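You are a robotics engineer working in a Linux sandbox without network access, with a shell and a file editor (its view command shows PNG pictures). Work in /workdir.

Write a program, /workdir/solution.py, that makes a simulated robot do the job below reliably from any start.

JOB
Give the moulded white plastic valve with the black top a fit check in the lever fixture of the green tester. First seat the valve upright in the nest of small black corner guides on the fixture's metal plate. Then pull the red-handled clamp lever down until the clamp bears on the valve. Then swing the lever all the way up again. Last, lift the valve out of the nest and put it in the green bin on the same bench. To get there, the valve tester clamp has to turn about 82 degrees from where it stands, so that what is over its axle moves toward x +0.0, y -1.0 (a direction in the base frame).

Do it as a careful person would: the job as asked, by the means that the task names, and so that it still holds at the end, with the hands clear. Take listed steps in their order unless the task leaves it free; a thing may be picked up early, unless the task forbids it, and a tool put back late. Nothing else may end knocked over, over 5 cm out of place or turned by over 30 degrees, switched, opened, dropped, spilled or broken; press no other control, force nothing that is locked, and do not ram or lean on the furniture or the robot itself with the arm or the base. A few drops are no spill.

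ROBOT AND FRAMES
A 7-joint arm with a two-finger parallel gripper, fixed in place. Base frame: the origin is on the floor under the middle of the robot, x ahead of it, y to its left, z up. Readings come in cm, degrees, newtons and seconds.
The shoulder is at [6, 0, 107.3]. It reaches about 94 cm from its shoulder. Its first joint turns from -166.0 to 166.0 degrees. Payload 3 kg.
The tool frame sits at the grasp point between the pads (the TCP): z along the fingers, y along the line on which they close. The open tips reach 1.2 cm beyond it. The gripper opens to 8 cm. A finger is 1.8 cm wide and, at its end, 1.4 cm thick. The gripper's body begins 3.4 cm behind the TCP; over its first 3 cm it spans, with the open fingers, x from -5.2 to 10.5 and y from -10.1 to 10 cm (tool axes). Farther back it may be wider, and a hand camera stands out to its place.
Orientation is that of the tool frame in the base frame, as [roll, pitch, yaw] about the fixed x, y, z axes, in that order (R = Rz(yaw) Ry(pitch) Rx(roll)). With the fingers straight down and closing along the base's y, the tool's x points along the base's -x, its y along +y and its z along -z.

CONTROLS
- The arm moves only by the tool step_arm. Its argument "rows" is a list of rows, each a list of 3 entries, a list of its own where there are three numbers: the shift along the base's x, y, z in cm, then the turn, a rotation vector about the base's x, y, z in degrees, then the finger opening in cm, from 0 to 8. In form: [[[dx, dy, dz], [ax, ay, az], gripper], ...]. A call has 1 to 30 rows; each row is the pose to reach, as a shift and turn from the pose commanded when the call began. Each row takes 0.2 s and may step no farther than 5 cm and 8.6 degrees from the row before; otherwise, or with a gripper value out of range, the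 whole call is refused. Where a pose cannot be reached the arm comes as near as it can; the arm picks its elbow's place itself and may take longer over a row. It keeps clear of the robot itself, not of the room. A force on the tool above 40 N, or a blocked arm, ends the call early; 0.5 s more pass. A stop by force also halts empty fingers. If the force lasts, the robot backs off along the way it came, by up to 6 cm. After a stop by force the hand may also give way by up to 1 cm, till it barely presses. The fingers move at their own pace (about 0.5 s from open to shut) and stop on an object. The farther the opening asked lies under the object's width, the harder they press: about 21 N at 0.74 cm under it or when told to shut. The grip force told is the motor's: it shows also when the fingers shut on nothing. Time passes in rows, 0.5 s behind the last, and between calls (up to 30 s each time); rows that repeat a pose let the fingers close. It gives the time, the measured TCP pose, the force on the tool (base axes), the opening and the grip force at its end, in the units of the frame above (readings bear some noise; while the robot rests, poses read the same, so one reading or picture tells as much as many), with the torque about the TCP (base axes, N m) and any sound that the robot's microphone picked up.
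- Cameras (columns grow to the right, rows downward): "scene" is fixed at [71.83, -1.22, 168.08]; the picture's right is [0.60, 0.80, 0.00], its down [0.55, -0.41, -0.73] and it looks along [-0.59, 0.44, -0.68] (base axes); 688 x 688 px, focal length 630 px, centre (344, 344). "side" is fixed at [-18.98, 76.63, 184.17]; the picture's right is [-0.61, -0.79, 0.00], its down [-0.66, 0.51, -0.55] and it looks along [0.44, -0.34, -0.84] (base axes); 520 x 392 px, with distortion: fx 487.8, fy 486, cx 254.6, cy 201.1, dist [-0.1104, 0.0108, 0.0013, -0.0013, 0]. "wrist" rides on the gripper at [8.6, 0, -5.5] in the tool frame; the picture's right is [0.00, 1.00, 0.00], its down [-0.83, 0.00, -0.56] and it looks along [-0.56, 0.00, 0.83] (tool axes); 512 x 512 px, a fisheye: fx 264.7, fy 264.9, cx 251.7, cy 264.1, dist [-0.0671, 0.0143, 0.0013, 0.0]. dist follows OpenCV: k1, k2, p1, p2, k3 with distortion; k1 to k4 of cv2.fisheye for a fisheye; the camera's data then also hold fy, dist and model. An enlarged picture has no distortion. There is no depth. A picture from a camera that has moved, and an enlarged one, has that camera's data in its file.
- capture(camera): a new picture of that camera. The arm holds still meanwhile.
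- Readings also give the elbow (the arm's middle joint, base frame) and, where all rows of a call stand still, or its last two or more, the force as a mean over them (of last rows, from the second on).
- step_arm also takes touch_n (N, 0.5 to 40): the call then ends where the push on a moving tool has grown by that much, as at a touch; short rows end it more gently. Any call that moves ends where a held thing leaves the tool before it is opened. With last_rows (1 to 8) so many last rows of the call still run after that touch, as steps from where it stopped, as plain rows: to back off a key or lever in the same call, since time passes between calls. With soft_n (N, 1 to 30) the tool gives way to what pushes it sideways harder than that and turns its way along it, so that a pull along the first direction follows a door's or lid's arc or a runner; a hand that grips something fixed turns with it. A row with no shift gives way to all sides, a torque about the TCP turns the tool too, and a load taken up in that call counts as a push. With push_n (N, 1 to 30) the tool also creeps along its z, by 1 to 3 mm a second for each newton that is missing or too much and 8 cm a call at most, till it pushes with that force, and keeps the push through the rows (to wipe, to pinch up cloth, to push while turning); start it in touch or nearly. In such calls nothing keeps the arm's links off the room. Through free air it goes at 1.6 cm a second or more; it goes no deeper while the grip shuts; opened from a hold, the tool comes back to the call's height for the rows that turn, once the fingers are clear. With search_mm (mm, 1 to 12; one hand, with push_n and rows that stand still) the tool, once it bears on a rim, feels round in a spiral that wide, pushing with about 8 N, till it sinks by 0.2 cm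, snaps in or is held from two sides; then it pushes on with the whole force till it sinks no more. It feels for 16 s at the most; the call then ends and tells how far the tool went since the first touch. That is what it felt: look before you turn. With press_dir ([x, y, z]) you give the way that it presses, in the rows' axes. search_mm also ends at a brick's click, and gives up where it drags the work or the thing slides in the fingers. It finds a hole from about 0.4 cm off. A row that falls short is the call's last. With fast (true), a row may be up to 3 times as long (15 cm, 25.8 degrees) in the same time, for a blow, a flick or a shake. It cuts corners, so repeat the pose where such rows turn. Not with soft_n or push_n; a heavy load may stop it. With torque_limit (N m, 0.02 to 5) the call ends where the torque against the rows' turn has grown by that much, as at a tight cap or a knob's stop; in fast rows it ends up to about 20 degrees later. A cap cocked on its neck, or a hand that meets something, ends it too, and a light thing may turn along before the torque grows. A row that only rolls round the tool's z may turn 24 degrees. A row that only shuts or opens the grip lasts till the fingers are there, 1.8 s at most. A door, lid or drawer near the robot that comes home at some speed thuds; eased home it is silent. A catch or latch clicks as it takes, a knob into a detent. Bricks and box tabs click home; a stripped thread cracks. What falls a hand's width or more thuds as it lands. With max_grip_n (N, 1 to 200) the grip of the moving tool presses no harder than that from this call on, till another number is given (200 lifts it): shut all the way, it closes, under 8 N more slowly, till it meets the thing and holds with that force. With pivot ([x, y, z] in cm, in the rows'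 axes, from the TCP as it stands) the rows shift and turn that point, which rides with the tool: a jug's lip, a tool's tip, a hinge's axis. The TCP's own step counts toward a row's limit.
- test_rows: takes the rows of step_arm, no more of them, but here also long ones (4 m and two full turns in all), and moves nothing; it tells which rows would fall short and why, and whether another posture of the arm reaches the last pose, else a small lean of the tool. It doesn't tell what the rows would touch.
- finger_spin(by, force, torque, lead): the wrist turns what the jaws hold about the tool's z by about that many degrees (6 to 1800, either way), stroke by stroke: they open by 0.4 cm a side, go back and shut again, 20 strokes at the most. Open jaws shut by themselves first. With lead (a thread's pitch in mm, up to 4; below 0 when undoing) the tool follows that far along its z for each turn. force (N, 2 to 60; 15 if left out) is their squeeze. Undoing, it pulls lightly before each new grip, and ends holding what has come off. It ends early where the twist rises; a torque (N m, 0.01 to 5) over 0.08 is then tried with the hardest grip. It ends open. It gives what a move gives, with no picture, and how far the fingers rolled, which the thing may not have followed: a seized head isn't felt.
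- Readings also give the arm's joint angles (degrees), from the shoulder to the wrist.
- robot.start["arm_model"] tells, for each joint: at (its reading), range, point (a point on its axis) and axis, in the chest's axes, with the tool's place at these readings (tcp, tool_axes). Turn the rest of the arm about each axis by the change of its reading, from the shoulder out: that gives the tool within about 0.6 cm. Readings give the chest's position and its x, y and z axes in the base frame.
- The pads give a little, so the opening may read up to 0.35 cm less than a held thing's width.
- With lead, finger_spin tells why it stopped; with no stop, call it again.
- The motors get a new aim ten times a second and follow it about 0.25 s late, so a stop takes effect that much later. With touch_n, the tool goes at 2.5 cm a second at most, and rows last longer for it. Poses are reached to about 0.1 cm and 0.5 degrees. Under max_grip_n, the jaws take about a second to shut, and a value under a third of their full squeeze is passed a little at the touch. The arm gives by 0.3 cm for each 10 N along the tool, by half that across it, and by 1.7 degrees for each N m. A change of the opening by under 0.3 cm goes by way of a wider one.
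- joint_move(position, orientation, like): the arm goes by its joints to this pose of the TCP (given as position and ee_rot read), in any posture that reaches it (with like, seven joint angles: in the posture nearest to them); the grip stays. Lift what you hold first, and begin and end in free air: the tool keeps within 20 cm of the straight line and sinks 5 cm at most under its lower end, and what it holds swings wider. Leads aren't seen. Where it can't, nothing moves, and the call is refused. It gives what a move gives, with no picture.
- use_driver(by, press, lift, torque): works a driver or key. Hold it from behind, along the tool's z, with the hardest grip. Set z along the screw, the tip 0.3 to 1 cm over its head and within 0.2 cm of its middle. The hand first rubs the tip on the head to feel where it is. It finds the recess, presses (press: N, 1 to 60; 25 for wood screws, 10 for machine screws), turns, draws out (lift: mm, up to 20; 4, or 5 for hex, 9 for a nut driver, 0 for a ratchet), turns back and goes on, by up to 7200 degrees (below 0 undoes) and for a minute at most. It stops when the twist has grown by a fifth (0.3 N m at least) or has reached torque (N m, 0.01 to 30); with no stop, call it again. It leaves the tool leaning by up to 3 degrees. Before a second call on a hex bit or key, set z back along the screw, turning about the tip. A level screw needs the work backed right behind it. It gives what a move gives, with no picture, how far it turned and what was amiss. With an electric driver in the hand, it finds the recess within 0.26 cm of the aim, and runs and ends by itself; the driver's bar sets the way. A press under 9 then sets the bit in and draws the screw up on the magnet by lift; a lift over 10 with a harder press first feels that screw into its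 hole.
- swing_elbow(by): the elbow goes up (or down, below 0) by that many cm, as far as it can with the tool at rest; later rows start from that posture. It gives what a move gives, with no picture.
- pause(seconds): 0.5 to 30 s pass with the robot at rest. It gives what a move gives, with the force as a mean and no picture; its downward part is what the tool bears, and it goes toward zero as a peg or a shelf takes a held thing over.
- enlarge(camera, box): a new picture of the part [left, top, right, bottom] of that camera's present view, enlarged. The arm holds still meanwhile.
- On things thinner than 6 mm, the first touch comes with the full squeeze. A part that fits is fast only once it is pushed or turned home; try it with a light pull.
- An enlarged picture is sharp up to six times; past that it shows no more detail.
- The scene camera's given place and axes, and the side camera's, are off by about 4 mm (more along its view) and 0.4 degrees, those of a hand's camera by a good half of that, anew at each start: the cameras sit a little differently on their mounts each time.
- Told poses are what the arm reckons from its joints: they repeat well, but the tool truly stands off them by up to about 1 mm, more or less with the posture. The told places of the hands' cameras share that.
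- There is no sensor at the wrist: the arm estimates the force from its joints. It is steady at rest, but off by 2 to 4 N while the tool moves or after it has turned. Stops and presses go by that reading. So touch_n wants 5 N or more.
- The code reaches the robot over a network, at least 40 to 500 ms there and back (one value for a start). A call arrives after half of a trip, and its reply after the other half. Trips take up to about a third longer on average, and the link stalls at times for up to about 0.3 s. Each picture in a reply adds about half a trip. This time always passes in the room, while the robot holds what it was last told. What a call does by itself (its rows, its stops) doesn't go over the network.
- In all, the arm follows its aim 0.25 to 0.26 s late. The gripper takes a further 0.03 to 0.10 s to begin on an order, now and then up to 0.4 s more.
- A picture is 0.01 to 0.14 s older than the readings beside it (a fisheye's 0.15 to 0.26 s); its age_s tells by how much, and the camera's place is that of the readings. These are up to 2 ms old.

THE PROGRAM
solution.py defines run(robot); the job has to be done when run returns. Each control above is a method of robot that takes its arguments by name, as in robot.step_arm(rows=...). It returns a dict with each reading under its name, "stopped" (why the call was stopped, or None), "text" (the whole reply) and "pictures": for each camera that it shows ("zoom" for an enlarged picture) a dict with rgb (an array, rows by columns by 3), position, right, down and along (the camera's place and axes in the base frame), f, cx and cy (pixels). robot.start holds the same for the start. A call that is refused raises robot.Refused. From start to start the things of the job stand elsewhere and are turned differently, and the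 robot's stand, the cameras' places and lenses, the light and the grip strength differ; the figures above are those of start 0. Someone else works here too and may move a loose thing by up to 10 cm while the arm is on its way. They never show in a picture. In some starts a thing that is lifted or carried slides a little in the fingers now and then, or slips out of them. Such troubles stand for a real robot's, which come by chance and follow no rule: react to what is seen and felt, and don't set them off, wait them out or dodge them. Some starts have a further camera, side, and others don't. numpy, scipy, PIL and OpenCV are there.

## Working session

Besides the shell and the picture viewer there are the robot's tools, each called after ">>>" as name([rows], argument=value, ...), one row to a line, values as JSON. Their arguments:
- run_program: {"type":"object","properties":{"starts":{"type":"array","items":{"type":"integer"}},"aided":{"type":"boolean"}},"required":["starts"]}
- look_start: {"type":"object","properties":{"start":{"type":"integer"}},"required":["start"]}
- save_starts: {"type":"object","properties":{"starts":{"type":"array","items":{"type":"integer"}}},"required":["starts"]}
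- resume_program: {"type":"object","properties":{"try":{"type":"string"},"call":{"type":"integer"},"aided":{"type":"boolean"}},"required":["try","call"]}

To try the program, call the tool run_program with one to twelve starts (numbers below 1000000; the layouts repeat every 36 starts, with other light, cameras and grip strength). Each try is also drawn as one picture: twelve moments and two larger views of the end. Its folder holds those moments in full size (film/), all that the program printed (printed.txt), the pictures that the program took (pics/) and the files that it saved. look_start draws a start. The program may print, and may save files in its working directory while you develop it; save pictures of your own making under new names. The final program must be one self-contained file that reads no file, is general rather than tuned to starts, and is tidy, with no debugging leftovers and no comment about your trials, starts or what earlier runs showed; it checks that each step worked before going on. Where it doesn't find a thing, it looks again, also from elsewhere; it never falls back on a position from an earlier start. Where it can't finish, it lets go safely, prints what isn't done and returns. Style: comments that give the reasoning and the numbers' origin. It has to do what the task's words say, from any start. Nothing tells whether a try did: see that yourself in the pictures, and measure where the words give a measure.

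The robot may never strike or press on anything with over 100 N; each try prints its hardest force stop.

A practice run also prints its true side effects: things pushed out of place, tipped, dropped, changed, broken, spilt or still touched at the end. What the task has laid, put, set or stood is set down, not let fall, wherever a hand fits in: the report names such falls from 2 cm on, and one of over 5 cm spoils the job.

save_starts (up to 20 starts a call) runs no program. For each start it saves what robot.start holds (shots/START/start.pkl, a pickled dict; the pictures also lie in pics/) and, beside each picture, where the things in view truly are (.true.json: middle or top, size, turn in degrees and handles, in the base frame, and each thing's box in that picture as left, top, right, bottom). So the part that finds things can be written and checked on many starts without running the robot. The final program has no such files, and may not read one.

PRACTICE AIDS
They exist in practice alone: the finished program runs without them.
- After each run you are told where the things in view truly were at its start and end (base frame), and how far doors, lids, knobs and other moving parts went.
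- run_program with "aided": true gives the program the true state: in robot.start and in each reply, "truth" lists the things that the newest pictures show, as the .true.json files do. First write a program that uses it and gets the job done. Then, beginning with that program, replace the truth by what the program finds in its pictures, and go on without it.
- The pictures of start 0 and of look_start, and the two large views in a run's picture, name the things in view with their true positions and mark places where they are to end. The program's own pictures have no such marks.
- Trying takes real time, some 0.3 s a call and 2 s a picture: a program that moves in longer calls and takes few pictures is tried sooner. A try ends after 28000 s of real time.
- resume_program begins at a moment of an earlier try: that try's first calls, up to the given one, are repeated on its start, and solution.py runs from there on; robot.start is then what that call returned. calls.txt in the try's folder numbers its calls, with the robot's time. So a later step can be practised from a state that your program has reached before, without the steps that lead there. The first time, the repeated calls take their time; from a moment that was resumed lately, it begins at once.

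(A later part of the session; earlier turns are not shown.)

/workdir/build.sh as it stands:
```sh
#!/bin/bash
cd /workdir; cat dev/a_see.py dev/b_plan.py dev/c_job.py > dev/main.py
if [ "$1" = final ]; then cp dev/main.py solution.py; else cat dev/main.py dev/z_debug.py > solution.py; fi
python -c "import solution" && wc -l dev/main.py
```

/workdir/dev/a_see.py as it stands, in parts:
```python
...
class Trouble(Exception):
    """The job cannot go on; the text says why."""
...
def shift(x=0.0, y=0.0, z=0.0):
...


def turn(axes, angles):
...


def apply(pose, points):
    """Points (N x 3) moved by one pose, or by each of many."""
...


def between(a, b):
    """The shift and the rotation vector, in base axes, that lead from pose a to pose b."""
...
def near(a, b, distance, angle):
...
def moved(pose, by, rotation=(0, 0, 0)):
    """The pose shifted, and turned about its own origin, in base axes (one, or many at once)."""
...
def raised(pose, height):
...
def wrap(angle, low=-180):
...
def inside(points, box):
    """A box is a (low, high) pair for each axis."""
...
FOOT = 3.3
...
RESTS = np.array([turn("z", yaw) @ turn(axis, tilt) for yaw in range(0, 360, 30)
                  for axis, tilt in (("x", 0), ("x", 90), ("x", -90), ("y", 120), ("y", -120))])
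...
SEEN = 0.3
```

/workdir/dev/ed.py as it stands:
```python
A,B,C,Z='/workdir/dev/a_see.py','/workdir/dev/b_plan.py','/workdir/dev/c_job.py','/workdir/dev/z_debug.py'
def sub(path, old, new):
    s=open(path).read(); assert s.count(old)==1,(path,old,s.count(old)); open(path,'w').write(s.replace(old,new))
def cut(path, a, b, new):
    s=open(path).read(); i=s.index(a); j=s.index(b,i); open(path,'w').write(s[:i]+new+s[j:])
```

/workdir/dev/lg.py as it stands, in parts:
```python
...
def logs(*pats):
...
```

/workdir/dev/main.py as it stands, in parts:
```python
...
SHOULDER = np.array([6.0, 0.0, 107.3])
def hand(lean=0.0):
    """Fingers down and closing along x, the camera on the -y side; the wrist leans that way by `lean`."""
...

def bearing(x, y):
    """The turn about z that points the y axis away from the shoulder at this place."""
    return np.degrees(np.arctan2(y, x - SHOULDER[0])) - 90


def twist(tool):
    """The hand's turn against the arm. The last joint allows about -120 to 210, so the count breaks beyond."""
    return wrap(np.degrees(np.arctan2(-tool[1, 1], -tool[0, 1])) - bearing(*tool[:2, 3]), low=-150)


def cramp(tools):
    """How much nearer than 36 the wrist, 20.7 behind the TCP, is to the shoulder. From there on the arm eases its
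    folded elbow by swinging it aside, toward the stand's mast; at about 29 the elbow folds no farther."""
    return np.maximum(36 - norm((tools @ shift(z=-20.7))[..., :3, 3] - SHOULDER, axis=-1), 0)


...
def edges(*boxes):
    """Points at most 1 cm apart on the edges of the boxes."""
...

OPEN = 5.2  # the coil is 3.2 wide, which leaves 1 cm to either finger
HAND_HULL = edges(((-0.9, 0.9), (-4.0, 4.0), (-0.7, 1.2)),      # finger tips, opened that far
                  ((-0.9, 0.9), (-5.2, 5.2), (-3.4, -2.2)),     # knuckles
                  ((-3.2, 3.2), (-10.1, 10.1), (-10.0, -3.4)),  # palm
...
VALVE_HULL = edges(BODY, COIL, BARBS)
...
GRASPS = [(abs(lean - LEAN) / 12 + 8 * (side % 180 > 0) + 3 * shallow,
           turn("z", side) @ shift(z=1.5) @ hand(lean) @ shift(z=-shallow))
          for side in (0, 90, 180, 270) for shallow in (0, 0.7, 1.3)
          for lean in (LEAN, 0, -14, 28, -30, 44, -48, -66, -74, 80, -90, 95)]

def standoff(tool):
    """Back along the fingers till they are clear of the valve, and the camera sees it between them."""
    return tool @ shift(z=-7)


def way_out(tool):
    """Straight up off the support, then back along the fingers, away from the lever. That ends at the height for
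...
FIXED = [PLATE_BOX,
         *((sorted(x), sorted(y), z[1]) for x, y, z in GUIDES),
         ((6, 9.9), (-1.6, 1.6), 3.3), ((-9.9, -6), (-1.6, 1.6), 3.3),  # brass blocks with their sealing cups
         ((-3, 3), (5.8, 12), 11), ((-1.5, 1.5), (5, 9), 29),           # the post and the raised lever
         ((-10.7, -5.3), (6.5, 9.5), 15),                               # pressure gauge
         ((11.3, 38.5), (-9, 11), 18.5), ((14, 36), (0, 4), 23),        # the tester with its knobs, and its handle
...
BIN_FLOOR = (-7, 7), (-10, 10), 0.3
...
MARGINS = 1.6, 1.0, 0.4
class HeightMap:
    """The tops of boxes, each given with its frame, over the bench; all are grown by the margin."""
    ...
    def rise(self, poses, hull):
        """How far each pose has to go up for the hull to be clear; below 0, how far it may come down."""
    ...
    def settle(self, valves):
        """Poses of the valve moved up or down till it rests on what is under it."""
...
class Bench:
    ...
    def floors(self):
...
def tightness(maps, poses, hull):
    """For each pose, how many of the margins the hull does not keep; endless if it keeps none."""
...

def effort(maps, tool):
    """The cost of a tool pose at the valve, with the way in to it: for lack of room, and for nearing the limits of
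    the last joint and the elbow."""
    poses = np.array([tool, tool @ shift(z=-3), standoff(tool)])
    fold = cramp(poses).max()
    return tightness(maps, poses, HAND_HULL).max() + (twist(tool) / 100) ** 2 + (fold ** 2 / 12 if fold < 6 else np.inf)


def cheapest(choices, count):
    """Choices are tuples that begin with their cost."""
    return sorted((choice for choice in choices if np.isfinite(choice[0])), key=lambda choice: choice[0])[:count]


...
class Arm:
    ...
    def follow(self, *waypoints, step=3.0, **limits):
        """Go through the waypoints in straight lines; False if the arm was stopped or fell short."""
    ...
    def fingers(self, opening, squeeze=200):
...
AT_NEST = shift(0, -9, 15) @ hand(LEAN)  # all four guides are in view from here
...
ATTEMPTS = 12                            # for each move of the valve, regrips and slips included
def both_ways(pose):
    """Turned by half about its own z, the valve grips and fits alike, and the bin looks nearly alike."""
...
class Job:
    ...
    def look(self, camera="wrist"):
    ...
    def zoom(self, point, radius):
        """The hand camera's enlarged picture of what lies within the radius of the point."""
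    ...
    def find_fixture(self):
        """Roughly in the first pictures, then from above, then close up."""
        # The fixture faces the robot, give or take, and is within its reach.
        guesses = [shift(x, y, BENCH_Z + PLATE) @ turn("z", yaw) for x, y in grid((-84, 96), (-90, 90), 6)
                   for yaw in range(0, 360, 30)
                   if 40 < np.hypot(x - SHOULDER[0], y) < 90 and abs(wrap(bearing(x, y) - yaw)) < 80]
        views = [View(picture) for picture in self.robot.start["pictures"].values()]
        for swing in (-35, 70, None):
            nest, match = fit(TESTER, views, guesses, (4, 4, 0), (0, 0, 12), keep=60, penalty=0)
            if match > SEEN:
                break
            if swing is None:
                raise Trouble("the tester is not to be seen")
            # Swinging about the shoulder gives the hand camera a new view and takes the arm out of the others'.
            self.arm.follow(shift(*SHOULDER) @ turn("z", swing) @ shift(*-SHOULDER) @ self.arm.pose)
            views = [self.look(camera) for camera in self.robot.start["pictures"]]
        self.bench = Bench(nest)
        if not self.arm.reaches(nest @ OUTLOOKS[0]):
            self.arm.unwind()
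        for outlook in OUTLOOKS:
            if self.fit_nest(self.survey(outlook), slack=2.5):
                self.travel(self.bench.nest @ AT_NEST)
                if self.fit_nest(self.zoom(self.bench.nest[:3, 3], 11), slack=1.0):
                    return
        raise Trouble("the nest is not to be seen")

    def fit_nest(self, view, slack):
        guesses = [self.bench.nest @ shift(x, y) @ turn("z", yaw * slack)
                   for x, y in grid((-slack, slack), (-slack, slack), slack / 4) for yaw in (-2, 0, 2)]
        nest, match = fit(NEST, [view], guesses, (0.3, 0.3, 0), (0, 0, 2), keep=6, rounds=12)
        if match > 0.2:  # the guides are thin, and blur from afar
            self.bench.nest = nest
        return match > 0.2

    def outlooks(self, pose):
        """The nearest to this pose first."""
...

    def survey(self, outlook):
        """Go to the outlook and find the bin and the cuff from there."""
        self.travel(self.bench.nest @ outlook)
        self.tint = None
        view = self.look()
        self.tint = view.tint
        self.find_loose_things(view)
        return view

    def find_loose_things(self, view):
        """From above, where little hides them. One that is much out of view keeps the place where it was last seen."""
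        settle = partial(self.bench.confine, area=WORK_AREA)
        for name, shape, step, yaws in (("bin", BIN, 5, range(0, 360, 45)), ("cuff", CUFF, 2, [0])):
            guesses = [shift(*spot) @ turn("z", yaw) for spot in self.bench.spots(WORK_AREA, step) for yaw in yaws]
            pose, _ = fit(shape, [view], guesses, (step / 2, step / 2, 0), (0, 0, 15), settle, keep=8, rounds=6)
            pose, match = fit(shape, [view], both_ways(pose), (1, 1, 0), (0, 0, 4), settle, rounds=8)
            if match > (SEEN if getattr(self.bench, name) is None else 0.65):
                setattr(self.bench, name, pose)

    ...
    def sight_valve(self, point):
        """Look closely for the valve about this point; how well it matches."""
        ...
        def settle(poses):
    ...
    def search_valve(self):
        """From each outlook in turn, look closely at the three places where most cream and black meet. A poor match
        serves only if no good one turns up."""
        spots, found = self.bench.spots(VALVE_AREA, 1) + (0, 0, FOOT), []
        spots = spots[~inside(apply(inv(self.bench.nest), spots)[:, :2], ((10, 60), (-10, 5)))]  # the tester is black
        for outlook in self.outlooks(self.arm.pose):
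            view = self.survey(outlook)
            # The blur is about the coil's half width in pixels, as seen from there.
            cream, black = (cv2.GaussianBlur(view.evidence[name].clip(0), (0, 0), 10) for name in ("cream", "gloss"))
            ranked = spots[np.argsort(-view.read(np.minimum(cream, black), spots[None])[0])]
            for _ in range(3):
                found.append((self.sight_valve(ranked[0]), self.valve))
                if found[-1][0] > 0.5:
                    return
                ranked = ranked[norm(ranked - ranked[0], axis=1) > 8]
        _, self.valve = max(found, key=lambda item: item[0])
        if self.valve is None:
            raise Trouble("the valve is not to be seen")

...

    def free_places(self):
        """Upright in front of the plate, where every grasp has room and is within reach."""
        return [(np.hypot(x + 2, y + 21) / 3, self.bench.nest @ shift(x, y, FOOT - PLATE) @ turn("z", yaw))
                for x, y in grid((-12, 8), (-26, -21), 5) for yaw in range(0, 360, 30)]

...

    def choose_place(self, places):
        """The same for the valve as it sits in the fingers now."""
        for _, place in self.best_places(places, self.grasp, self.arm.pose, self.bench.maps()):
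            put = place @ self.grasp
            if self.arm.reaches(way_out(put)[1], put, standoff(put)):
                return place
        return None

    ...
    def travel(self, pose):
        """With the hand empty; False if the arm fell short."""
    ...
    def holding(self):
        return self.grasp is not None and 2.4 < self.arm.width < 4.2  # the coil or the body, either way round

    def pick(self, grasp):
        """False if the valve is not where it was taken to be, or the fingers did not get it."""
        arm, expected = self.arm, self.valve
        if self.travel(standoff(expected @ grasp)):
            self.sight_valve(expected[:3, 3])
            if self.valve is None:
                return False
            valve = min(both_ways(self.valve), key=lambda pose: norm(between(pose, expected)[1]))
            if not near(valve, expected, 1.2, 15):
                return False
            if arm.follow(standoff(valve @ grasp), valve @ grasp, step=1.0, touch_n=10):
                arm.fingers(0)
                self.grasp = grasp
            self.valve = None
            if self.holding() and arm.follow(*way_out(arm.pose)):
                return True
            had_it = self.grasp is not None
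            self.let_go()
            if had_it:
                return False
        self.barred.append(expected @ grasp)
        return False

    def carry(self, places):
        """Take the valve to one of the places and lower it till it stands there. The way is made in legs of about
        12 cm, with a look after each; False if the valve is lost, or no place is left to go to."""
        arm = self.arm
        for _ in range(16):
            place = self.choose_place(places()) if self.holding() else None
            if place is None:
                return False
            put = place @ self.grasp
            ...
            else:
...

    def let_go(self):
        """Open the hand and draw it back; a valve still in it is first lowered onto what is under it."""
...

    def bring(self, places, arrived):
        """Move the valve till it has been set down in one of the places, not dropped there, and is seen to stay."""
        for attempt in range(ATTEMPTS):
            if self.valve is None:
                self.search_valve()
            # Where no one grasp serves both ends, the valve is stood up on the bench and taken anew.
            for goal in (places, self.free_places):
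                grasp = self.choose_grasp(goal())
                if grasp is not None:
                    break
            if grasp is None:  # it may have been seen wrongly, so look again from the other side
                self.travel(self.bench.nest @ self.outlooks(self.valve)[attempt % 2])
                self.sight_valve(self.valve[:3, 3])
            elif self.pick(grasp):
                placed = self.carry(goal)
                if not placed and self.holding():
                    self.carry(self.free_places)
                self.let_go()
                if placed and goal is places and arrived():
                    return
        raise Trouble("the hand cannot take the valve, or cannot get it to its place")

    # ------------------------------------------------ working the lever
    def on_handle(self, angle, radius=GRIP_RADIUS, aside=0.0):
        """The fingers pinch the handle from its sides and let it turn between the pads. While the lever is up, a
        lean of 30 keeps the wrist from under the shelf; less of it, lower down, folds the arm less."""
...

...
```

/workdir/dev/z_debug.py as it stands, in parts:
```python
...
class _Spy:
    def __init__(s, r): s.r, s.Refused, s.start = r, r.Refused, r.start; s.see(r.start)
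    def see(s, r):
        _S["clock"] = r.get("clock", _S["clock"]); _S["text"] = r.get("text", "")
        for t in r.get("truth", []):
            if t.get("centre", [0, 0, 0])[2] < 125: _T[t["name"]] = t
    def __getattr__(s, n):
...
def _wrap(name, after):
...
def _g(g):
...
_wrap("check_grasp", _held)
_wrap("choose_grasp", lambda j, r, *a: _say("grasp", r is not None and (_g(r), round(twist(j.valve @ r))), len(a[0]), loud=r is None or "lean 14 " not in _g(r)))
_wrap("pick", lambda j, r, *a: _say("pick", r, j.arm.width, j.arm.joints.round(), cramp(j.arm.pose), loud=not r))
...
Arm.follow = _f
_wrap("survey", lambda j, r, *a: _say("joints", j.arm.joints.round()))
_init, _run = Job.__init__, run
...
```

```bash
cd /workdir/dev; python - <<'E'
from ed import *
cut(B,'def bearing','def cramp','''def bearing(x, y):
    """The turn about z that points the y axis away from the shoulder at this place."""
    return np.degrees(np.arctan2(y, x - SHOULDER[0])) - 90


def twist(tools):
    """The hand's turn against the arm. The last joint allows about -120 to 210, so the count breaks beyond."""
    heading = np.degrees(np.arctan2(-tools[..., 1, 1], -tools[..., 0, 1]))
    return wrap(heading - bearing(tools[..., 0, 3], tools[..., 1, 3]), low=-150)


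''')
sub(B,'''OPEN = 5.2  # the coil is 3.2 wide, which leaves 1 cm to either finger
HAND_HULL = edges(((-0.9, 0.9), (-4.0, 4.0), (-0.7, 1.2)),      # finger tips, opened that far
                  ((-0.9, 0.9), (-5.2, 5.2), (-3.4, -2.2)),     # knuckles''','''OPEN = 6.0  # the coil is 3.2 wide, which leaves 1.4 to either finger
HAND_HULL = edges(((-0.9, 0.9), (-4.4, 4.4), (-0.7, 1.2)),      # finger tips, opened that far
                  ((-0.9, 0.9), (-5.6, 5.6), (-3.4, -2.2)),     # knuckles''')
sub(B,'''def standoff(tool):''','''# Where the wide palm has no room, the hand comes in askew by so much, and the closing pads turn the valve square.
SKEWS = np.array([0, -15, 15, -30, 30])


def serves(grasp, rest):
    """Whether the hand is clear of a flat support on which the valve rests like this."""
    return apply(rest @ grasp, HAND_HULL)[:, 2].min() > apply(rest, VALVE_HULL)[:, 2].min() + MARGINS[-1]


def standoff(tool):''')
cut(B,'def effort','def cheapest','''def effort(maps, tools):
    """The cost of each tool pose at the valve, with the way in to it: for lack of room, and for nearing the limits
    of the last joint and the elbow."""
    way_in = np.array([tools, tools @ shift(z=-3), standoff(tools)])
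    fold = cramp(way_in).max(axis=0)
    return (tightness(maps, way_in, HAND_HULL).max(axis=0) + (twist(tools) / 100) ** 2
            + np.where(fold < 6, fold ** 2 / 12, np.inf))


''')
cut(C,'    def free_places','    def choose_place','''    def free_places(self, rest=np.eye(4)):
        """Resting like this on the bench or the plate's front; each costs what it takes to stand it up from there."""
        bench = self.bench
        spots = np.vstack([bench.spots(((-12, 37), (-26, -19)), 7), bench.spots(((-5, 5), (-8, -8)), 5)])
        if bench.bin is not None:
            spots = spots[~inside(apply(inv(bench.bin), spots)[:, :2], BIN_FLOOR[:2])]
        places = np.array([shift(*spot) @ turn("z", yaw) @ rest for spot in spots for yaw in range(0, 360, 30)])
        places, maps = bench.floors().settle(places), bench.maps()
        grasps = cheapest([item for item in GRASPS if serves(item[1], rest) and serves(item[1], np.eye(4))], 8)
        costs = np.min([cost + effort(maps, places @ grasp) for cost, grasp in grasps], axis=0)
        return list(zip(costs + norm(places[:, :2, 3] - self.arm.pose[:2, 3], axis=1) / 20, places))

    def best_places(self, places, grasp, tool, maps):
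        """The six cheapest places that have room for the valve and the hand. The farther the hand has to turn from
        `tool`, the longer the valve is in the air."""
        costs, places = map(np.array, zip(*places))
        costs = (costs + tightness(maps, raised(places, MARGINS[0] + 0.5), VALVE_HULL) + effort(maps, places @ grasp)
                 + abs(twist(places @ grasp) - twist(tool)) / 100)
        return cheapest(zip(costs, places), 6)

    def choose_grasp(self, places):
        """The cheapest grasp that has room and is within reach, both at the valve and at one of the places, and
        the pose in which the hand comes in to it; both in the valve's frame."""
        maps, choices = self.bench.maps(), []
        for cost, grasp in GRASPS:
            picks = np.array([moved(self.valve @ grasp, 0, (0, 0, skew)) for skew in SKEWS])
            free = [not any(near(pick, pose, 2, 10) for pose in self.barred) for pick in picks]
            costs = np.where(free, cost + effort(maps, picks) + abs(SKEWS) / 4, np.inf)
            for cost, pick in cheapest(zip(costs, picks), 1):
                choices += [(cost + more, grasp, pick, place @ grasp)
                            for more, place in self.best_places(places, grasp, pick, maps)]
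        for _, grasp, pick, put in cheapest(choices, 80):
            if self.arm.reaches(standoff(pick), pick, way_out(pick)[1], way_out(put)[1], put, standoff(put)):
                return grasp, inv(self.valve) @ pick
        return None

''')
cut(C,'    def pick','    def carry','''    def pick(self, grasp, approach):
        """False if the valve is not where it was taken to be, or the fingers did not get it."""
        arm, expected = self.arm, self.valve
        if not self.travel(standoff(expected @ approach)):
            self.barred.append(expected @ approach)
            return False
        if self.sight_valve(expected[:3, 3]) <= SEEN:
            return False
        valve = min(both_ways(self.valve), key=lambda pose: norm(between(pose, expected)[1]))
        if not near(valve, expected, 1.2, 15):
            return False
        self.valve = None
        if arm.follow(standoff(valve @ approach), valve @ approach, step=1.0, touch_n=10):
            arm.fingers(0)
            self.grasp = grasp
        else:
            self.barred.append(valve @ approach)
        if self.holding() and arm.follow(*way_out(arm.pose)) and self.holding():
            return True
        self.let_go()
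        return False

''')
sub(C,'2.4 < self.arm.width < 4.2  # the coil or the body, either way round','2.4 < self.arm.width < 4.8  # the coil or the body, any way round')
cut(C,'    def bring','    # ------------------------------------------------ working','''    def bring(self, places, arrived):
        """Move the valve till it has been set down in one of the places, not dropped there, and is seen to stay."""
        for attempt in range(ATTEMPTS):
            if self.valve is None:
                self.search_valve()
            # Where no one grasp serves both ends, the valve is stood up at a free place and taken anew. Where there
            # is no room even for that, it is first moved there as it lies.
            as_it_lies = partial(self.free_places, RESTS[np.argmax(RESTS[:, 2, :3] @ self.valve[2, :3])])
            for goal in (places, self.free_places, as_it_lies):
                plan = self.choose_grasp(goal())
                if plan:
                    break
            if not plan:  # it may have been seen wrongly, so look again, from one side and the other
                self.travel(self.bench.nest @ self.outlooks(self.valve)[attempt % 2])
                self.sight_valve(self.valve[:3, 3])
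            elif self.pick(*plan):
                placed = self.carry(goal)
                if not placed and not self.carry(self.free_places):
                    self.carry(as_it_lies)
                self.let_go()
                if placed and goal is places and arrived():
                    return
        raise Trouble("the hand cannot take the valve, or cannot get it to its place")

''')
sub(C,'''            if self.fit_nest(self.survey(outlook), slack=2.5):
''','''            self.look_from(outlook)
            if self.fit_nest(self.zoom(self.bench.nest[:3, 3], 14), slack=2.5):
''')
sub(C,'''        if match > 0.2:  # the guides are thin, and blur from afar
            self.bench.nest = nest
        return match > 0.2
''','''        if match > SEEN:
            self.bench.nest = nest
        return match > SEEN
''')
cut(C,'    def survey','    def find_loose_things','''    def look_from(self, outlook):
        """Much bare bench is in view from there, so this picture also gives the tint for the close ones."""
        self.travel(self.bench.nest @ outlook)
        self.tint = None
        view = self.look()
        self.tint = view.tint
        return view

''')
sub(C,'''            view = self.survey(outlook)
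''','''            view = self.look_from(outlook)
            self.find_loose_things(view)
''')
sub(C,'''            self.survey(outlook)
            if self.bench.bin''','''            self.find_loose_things(self.look_from(outlook))
            if self.bench.bin''')
sub(Z,'_wrap("survey"','_wrap("look_from"')
sub(Z,'''r is not None and (_g(r), round(twist(j.valve @ r))), len(a[0]), loud=r is None or "lean 14 " not in _g(r)))''','''r is not None and (_g(r[0]), round(twist(j.valve @ r[1])), "skew", round(norm(between(*r)[1]))), len(a[0]), loud=r is not None and ("lean 14 " not in _g(r[0]) or not near(*r, 1, 1))))''')
E
../build.sh; cat > e18.py <<'E'
from lg import *
l=[l for l in logs('021_start27') if l['valve'] is not None][-1];B=l['B']
class A:
    pose=B.nest@AT_NEST
    def reaches(s,*w): return all(-120<twist(p)<210 for p in w)
j=Job.__new__(Job);j.arm=A();j.bench=B;j.barred=[]
maps=B.maps()
print('upright on the plate: least |skew| with a grasp (# = valve does not fit, X = none)')
for y in np.arange(8,-10,-1.):
    row=''
    for x in np.arange(-10,10.1,1):
        v=B.nest@shift(x,y,FOOT)
        if HeightMap([(B.nest,b) for b in FIXED]).rise(v,VALVE_HULL)>.01: row+=' #';continue
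        best=[s for s in(0,15,30) if np.isfinite(effort(maps,np.array([moved(v@g,0,(0,0,s*k)) for c,g in GRASPS for k in((1,-1) if s else(1,))]))).any()]
        row+=' X' if not best else ' '+{0:'.',15:'1',30:'3'}[best[0]]
    print('%3d'%y,row)
l=[l for l in logs('021_start1') if l['valve'] is not None][-1];j.bench=B=l['B'];j.arm.pose=l['tool'];j.valve=l['valve']
rest=RESTS[np.argmax(RESTS[:,2,:3]@j.valve[2,:3])]
for g in(j.bin_places,j.free_places,lambda:j.free_places(rest)):
    t=time.time();p=g();t1=time.time();r=j.choose_grasp(p);print(len(p),r and r[0][:3,2],t1-t,time.time()-t1)
E
timeout 560 python e18.py
```

```text
1055 dev/main.py
upright on the plate: least |skew| with a grasp (# = valve does not fit, X = none)
  8  # # # # # # # # # # # # # # # # # # # # #
  7  # # # # # # # # # # # # # # # # # # # # #
  6  # # # # # # # # # # # # # # # # # # # # #
  5  # # # # # # # # # # # # # # # # X # # # #
  4  . . . # # # # # # # # # # # # # # # # # #
  3  # # # # # # # # # . . 1 # # # # # # # # #
  2  # # # # # # # # # . . 1 # # # # # # # # #
  1  # # # # # # # # # . . 1 # # # # # # # # #
  0  # # # # # # # # # . . 1 # # # # # # # # #
 -1  # # # # # # # # # . . 1 # # # # # # # # #
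 -2  # # # # # # # # # . . 1 # # # # # # # # #
 -3  # # # # # # # # # . . 1 # # # # # # # # #
 -4  . . . # # # # # . . . 1 # # # # # # # # #
 -5  . . . . . . . . . . . 1 # # 1 1 1 # # # #
 -6  . . . . . . . . . . . . . . . . . # # # #
 -7  . . . . . . . . . . . . . . . . . # # # #
 -8  . . . . . . . . . . . . . . . . . # # # #
 -9  . . . . . . . . . . . . . . . . . # # # #
54 None 0.0013546943664550781 0.29570555686950684
216 [ 0.   -0.91 -0.41] 0.3192296028137207 0.7360007762908936
216 [ 0. -1. -0.] 0.2489771842956543 0.6845016479492188
```

```bash
cd /workdir/dev; python - <<'E'
from ed import *
sub(Z,'''s.r, s.Refused, s.start = r, r.Refused, r.start; s.see(r.start)''','''
        s.r, s.Refused, s.start = r, r.Refused, r.start
        if r.start.get("clock", 0) > 1:
            s.start = dict(r.pause(seconds=.5), pictures={c: r.capture(camera=c)["pictures"][c] for c in ("scene", "wrist")})
        s.see(s.start)''')
E
../build.sh; cd ..; awk '$2>172 && $2<177' runs/021_start1/calls.txt; echo; awk '$2>157 && $2<166' runs/021_start27/calls.txt
```

```text
1055 dev/main.py
94 175.0 s step_arm
95 175.1 s capture
96 176.0 s enlarge

76 158.0 s step_arm
77 163.1 s step_arm
78 164.4 s step_arm
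79 164.7 s capture
80 165.7 s enlarge
```

>>> resume_program(try="021_start1", call=95, aided=true)

```text
start 1: the program ran to its end; ended at 498 s after 200 calls; force stops 0; side effects: none; picture: runs/022_start1/film.png
truly, at the start (base frame, cm): solenoid valve middle [24.0, 29.7, 88.3], turned 29.0 degrees; valve tester nest top [20.0, 63.0, 87.0], turned 0.0 degrees; valve tester clamp middle [20.0, 69.5, 106.8], turned to 85.0 degrees (shut -3.0, open 85.0); parts bin middle [68.7, 43.9, 88.0], turned -123.0 degrees
truly, at the end (base frame, cm): solenoid valve middle [67.8, 43.2, 88.6], turned 138.0 degrees; valve tester nest top [20.0, 63.0, 87.0], turned 0.0 degrees; valve tester clamp middle [20.0, 69.5, 106.8], turned to 85.0 degrees (shut -3.0, open 85.0); parts bin middle [68.7, 43.9, 88.0], turned -123.0 degrees; valve tester start button middle [52.3, 55.4, 95.0], slid to -0.0 (shut 0.0, open 0.4); valve tester air dial middle [44.5, 54.9, 95.0], turned to 0.0 degrees (shut 0.0, open 120.0); valve tester power switch middle [36.7, 54.9, 95.0], turned to 90.0 degrees (shut 0.0, open 90.0); hose cuff middle [17.7, 38.0, 87.7], turned 90.0 degrees
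truly, parts that move: valve tester clamp turns from -3 (shut) to 85 (open) degrees: 85 at the start, -0.7 to 85 on the way, 85 at the end; valve tester power switch turns from 0 (shut) to 90 (open) degrees: 90 at the start, 90 to 90 on the way, 90 at the end; valve tester air dial turns from 0 (shut) to 120 (open) degrees: 0 at the start, 0 to 0 on the way, 0 at the end; valve tester right sealing cup slides from 0 (shut) to 26 (open) mm: -0 at the start, -0 to -0 on the way, -0 at the end; valve tester start button slides from 0 (shut) to 4 (open) mm: -0 at the start, -0 to -0 on the way, -0 at the end; valve tester left sealing cup slides from 0 (shut) to 26 (open) mm: -0 at the start, -0 to -0 on the way, -0 at the end; valve bench top drawer slides from 0 (shut) to 382 (open) mm: 0 at the start, 0 to 0 on the way, 0 at the end; valve bench middle drawer slides from 0 (shut) to 382 (open) mm: 0 at the start, 0 to 0 on the way, 0 at the end
  192 valve [0.63, 0.65] [ 10.1 -24.7  -0.4] yaw -21 tilt 90 err [-0.4 -0.5] 1 ttilt 90
  192 grasp ('side 180 lean 44 at [0.  0.5 2. ]', -138, 'skew', 30) 2
  207 valve [0.61, 0.62] [ 10.2 -24.1  -0.4] yaw 159 tilt 90 err [-0.3  0.1] 1 ttilt 90
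  218 held [0.45, 0.85] fit [1.8 0.1 2.9] side 180 lean 50 a true [1.8 0.3 2.5] 78 tcp [ 18.5 -27.8   3.7]  ADOPTED
  218 carry False 3.26 [ 18.5 -27.8   3.7] ya [-2.2  0.  -3.5]
  247 grasp ('side 180 lean 28 at [0.  0.  1.5]', -45, 'skew', 0) 2
  265 SHORT [164.  34. -87. 152.  63.  14.  -8.]  [-8.6  3.9  0.6]
  265 carry False 3.18 [  8.7 -21.1   6.5] ya [-1.   0.5  0.4]
  408 pick False 5.99 [114.  12. -39. 118.  18.  40. -28.] 0.00
  434 STOP stopped in row 10: the held thing left the tool; the command [19.8 50.6 94.8]
  434 carry False 0.00 [ -0.  -11.8   7.8] ya [ 0.2 -0.2  0.1]
  434 carry False 0.00 [ -0.  -11.8   7.8] ya [ 0.2 -0.2  0.1]
  434 carry False 0.00 [ -0.  -11.8   7.8] ya [ 0.2 -0.2  0.1]
```

>>> resume_program(try="021_start27", call=79, aided=true)

```text
start 27: the program ran to its end; ended at 381 s after 115 calls; force stops 0; side effects: none; picture: runs/023_start27/film.png
truly, at the start (base frame, cm): solenoid valve middle [45.5, 6.6, 88.3], turned 74.0 degrees; valve tester nest top [65.8, 30.4, 87.0], turned -45.0 degrees; valve tester clamp middle [70.3, 35.0, 106.8], turned to 85.0 degrees (shut -3.0, open 85.0); parts bin middle [78.6, -16.8, 88.0], turned 140.0 degrees
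truly, at the end (base frame, cm): solenoid valve middle [78.0, -16.6, 88.6], turned 79.0 degrees; valve tester nest top [65.8, 30.4, 87.0], turned -45.0 degrees; valve tester clamp middle [70.3, 35.0, 106.8], turned to 85.0 degrees (shut -3.0, open 85.0); parts bin middle [78.6, -16.8, 88.0], turned 140.0 degrees; valve tester start button middle [83.2, 2.2, 95.0], slid to -0.0 (shut 0.0, open 0.4); valve tester air dial middle [77.4, 7.3, 95.0], turned to 0.0 degrees (shut 0.0, open 120.0); valve tester power switch middle [71.8, 12.9, 95.0], turned to 90.0 degrees (shut 0.0, open 90.0); valve tester right sealing cup middle [70.7, 25.5, 88.7], slid to -0.0 (shut 0.0, open 2.6)
truly, parts that move: valve tester clamp turns from -3 (shut) to 85 (open) degrees: 85 at the start, -0.7 to 85 on the way, 85 at the end; valve tester power switch turns from 0 (shut) to 90 (open) degrees: 90 at the start, 90 to 90 on the way, 90 at the end; valve tester air dial turns from 0 (shut) to 120 (open) degrees: 0 at the start, 0 to 0 on the way, 0 at the end; valve tester right sealing cup slides from 0 (shut) to 26 (open) mm: -0 at the start, -0 to -0 on the way, -0 at the end; valve tester start button slides from 0 (shut) to 4 (open) mm: -0 at the start, -0 to -0 on the way, -0 at the end; valve tester left sealing cup slides from 0 (shut) to 26 (open) mm: -0 at the start, -0 to -0 on the way, -0 at the end; valve bench top drawer slides from 0 (shut) to 382 (open) mm: 0 at the start, 0 to 0 on the way, 0 at the end; valve bench middle drawer slides from 0 (shut) to 382 (open) mm: 0 at the start, 0 to 0 on the way, 0 at the end
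  183 grasp ('side 180 lean 28 at [0.  0.  1.5]', -12, 'skew', 30) 2
  218 seated False
```

```bash
cd /workdir; grep -v "  arc" runs/022_start1/trace.txt | awk '!(/short/ && c++>6)' | cut -c1-175 | sed -n 1,52p; echo; grep -v "  arc" runs/023_start27/trace.txt | awk '!(/short/ && c++>6)' | cut -c1-175 | sed -n 1,26p
```

```text
  181 joints [112. -28. -39. 122. -18.  81.  -7.]
  181 nest [0.66] err [-0.4 -0.7] 1
  187 nest [0.62] err [-0.2 -0.6] -0
  192 joints [113. -26. -42. 120. -18.  81. -13.]
  192 loose [0.81, 0.81, 0.77, 0.77] bin [ 47.9 -19.4  -2. ] yaw -123 tilt 0 err [-1.1 -1. ] 0 cuff [ -2.2 -24.9] 
  192 valve [0.63, 0.65] [ 10.1 -24.7  -0.4] yaw -21 tilt 90 err [-0.4 -0.5] 1 ttilt 90
  192 grasp ('side 180 lean 44 at [0.  0.5 2. ]', -138, 'skew', 30) 2
  207 valve [0.61, 0.62] [ 10.2 -24.1  -0.4] yaw 159 tilt 90 err [-0.3  0.1] 1 ttilt 90
  215 pick True 3.26 [137. -50. -85. 158.  72. -13.  46.] 3.15
  218 held [0.45, 0.85] fit [1.8 0.1 2.9] side 180 lean 50 a true [1.8 0.3 2.5] 78 tcp [ 18.5 -27.8   3.7]  ADOPTED
  218   short row 3, 4, 5, 6 (row 3: joint 1 at its end (1 is at the shoulder); short by 7.9 cm and 42.0 degrees; another po
  218 carry False 3.26 [ 18.5 -27.8   3.7] ya [-2.2  0.  -3.5]
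  224 held [0.89, 0.89] fit [1.8 0.2 3. ] side 180 lean 52 a true [1.9 0.4 2.5] 54 tcp [ 19.1 -27.3   5.3]  
  229 held [0.88, 0.88] fit [1.8 0.2 2.9] side 180 lean 53 a true [1.7 0.4 2.4] 31 tcp [ 19.5 -26.7   6. ]  
  234 held [0.88, 0.88] fit [1.7 0.2 2.9] side 180 lean 46 a true [1.7 0.4 2.5] 8 tcp [ 20.  -26.3   6.7]  
  239 held [0.91, 0.9] fit [1.8 0.2 2.8] side 180 lean 45 a true [1.7 0.3 2.5] 7 tcp [ 20.3 -25.9   7. ]  
  245 carry True 3.22 [ 21.9 -26.    4.5] ya [ 0.5 -1.1 -0.8]
  247   short row 5, 6, 7 (row 5: joint 1 at its end (1 is at the shoulder); short by 16.1 cm and 43.0 degrees; another post
  247 grasp ('side 180 lean 28 at [0.  0.  1.5]', -45, 'skew', 0) 2
  250 valve [0.79, 0.78] [ 22.4 -25.9   1.3] yaw 92 tilt 0 err [-0.4 -0.1] 1
  258 pick True 3.18 [130.  14. -82. 146. -29.  14.  75.] 0.00
  261 held [0.89, 0.94] fit [ 0.5 -0.1  1.7] side 180 lean 34 a true [0.3 0.1 1.5] 0 tcp [ 10.3 -21.9   6.5]  
  265 SHORT [164.  34. -87. 152.  63.  14.  -8.]  [-8.6  3.9  0.6]
  265 carry False 3.18 [  8.7 -21.1   6.5] ya [-1.   0.5  0.4]
  265   short row 3 (row 3: joint 1 at its end (1 is at the shoulder); short by 3.1 cm and 0.0 degrees; another posture of t
  265   short row 3 (row 3: the arm would meet the robot's body; short by 1.5 cm and 0.0 degrees; another posture of the arm
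  268 held [0.9, 0.95] fit [0.5 0.  1.6] side 180 lean 32 a true [0.3 0.1 1.5] 0 tcp [ 15.5 -19.8   5.8]  
  274 carry True 3.18 [ 16.  -19.    2.8] ya [-0.6  1.4  1.1]
  277 grasp ('side 180 lean 14 at [0.  0.  1.5]', 4, 'skew', 0) 2
  279 valve [0.79, 0.79] [ 16.  -18.9   1.3] yaw 149 tilt 0 err [-0.2 -0.3] -1
  286 pick True 3.18 [138.  29. -80. 138.  56.  34. -42.] 0.00
  290 held [0.84, 0.84] fit [ 0.3 -0.   1.4] side 180 lean 15 a true [ 0.  -0.   1.5] 0 tcp [  3.7 -18.6   6.7]  
  296 held [0.82, 0.84] fit [0.2 0.1 1.5] side 180 lean 15 a true [0.  0.  1.5] 0 tcp [ -4.1 -14.9   7.3]  
  301 held [0.86, 0.85] fit [0.2 0.  1.5] side 180 lean 16 a true [-0.   0.   1.5] 1 tcp [-1.1 -4.4  7.8] yaw 
  304 held [0.82, 0.83] fit [0.2 0.  1.5] side 180 lean 14 a true [0.  0.  1.6] 0 tcp [-0.  -0.5  8. ] yaw 
  310 carry True 3.18 [-0.  -0.   4.8] yaw - [ 0.4 -0.7  0.8]
  315 valve [0.82, 0.82] [-0.1  0.   3.3] yaw -178 tilt 0 err [-0.1 -0.3] 2
  315 seated True
  320 lever 85.00 85.00
  350 swing True -1.93 [ 2.1 -3.   9.8] 2.18 [116.   3. -39. 143.  27.  15. -38.]
  371 swing True 85.16 [  1.4  -1.5 -11. ] 2.18 [116.  14. -41. 104.  25.  38. -28.]
  373 lever 85.16 85.00
  378 valve [0.83, 0.83] [-0.1  0.   3.3] yaw -178 tilt 0 err [-0.1 -0.3] 2
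  378 seated True
  387 joints [101.   9. -66. 102.   8.  74. -57.]
  387 loose [0.89, 0.89, 0.83, 0.83] bin [ 49.  -19.7  -2. ] yaw 57 tilt 0 err [ 0.1 -1.3] -180 cuff [ -2.3 -24.9] 
  387 grasp ('side 180 lean 14 at [0.  0.  1.5]', 14, 'skew', 0) 54
  398 valve [0.8, 0.8] [-0.   0.2  3.3] yaw -178 tilt 0 err [-0.  -0.2] 2
  408 pick False 5.99 [114.  12. -39. 118.  18.  40. -28.] 0.00
  414 joints [109. -25. -39. 120. -16.  80. -15.]
  414 loose [0.82, 0.82, 0.74, 0.74] bin [ 48.2 -18.9  -2. ] yaw -119 tilt 0 err [-0.8 -0.5] 4 cuff [ -2.2 -24.9] 
  414 valve [0.81, 0.81] [-0.4 -0.7  3.3] yaw -176 tilt 0 err [-0.3 -0.4] 1

  171 joints [-14. -13.  22. 114.   5.  78. -37.]
  171 nest [0.62] err [-0.2  0.2] -1
  177 nest [0.56] err [-0.2  0.2] -2
  183 joints [-16. -12.  24. 113.   5.  78. -37.]
  183 loose [0.96, 0.96, 0.86, 0.87] bin [ 43.4 -23.1  -2. ] yaw -174 tilt 0 err [0.1 0. ] -1 cuff [ -5.8 -25.3] 
  183 valve [0.8, 0.8] [ 1.2 -3.   3.3] yaw -180 tilt 0 err [-0.   0.4] -1
  183 grasp ('side 180 lean 28 at [0.  0.  1.5]', -12, 'skew', 30) 2
  193 valve [0.85, 0.85] [ 1.7 -2.7  3.3] yaw -175 tilt 0 err [0.5 0.3] 4
  202 pick True 3.23 [ -6.  20.  28. 124. -45.  14.  42.] 0.00
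  206 held [0.93, 0.92] fit [1.6 0.  0.4] side 180 lean 35 a true [ 1.8 -0.1  0.7] 0 tcp [-0.1 -0.9  7.9] yaw 
  213 carry True 3.19 [0.1 0.  4.8] yaw -90  [ 1.9 -0.8  2.2]
  218 valve [0.84, 0.86] [-0.1 -0.8  3.3] yaw -176 tilt 0 err [0.1 0.5] 2
  218 seated False
  218 grasp ('side 180 lean 14 at [0.  0.  1.5]', 20, 'skew', 0) 2
  223 valve [0.83, 0.83] [ 0.  -0.8  3.3] yaw -176 tilt 0 err [0.2 0.4] 2
  232 pick True 3.19 [-20.  31.  50. 112. -30.  37.  -3.] 0.00
  234 held [0.84, 0.82] fit [ 0.6 -0.1  0.8] side 180 lean 26 a true [ 0.9 -0.   1.5] 0 tcp [-0.  -0.5  8.1] yaw 
  240 carry True 3.19 [-0.  -0.   4.9] yaw - [-1.7 -1.5  2.4]
  246 valve [0.84, 0.85] [-0.2  0.1  3.3] yaw -179 tilt 0 err [0.2 0.5] 1
  246 seated True
  252 lever 85.00 85.00
  282 swing True -1.66 [ 2.2 -3.5 11.9] 2.20 [-37.  14.  58. 136. -11.  16. -15.]
  300 swing True 81.96 [ -7.8   1.6 -13.6] 2.17 [-23.  24.  57. 100. -19.  38.  -5.]
  304 lever 81.96 85.00
  310 valve [0.84, 0.86] [-0.2  0.1  3.3] yaw -178 tilt 0 err [0.2 0.5] 2
  310 seated True
```

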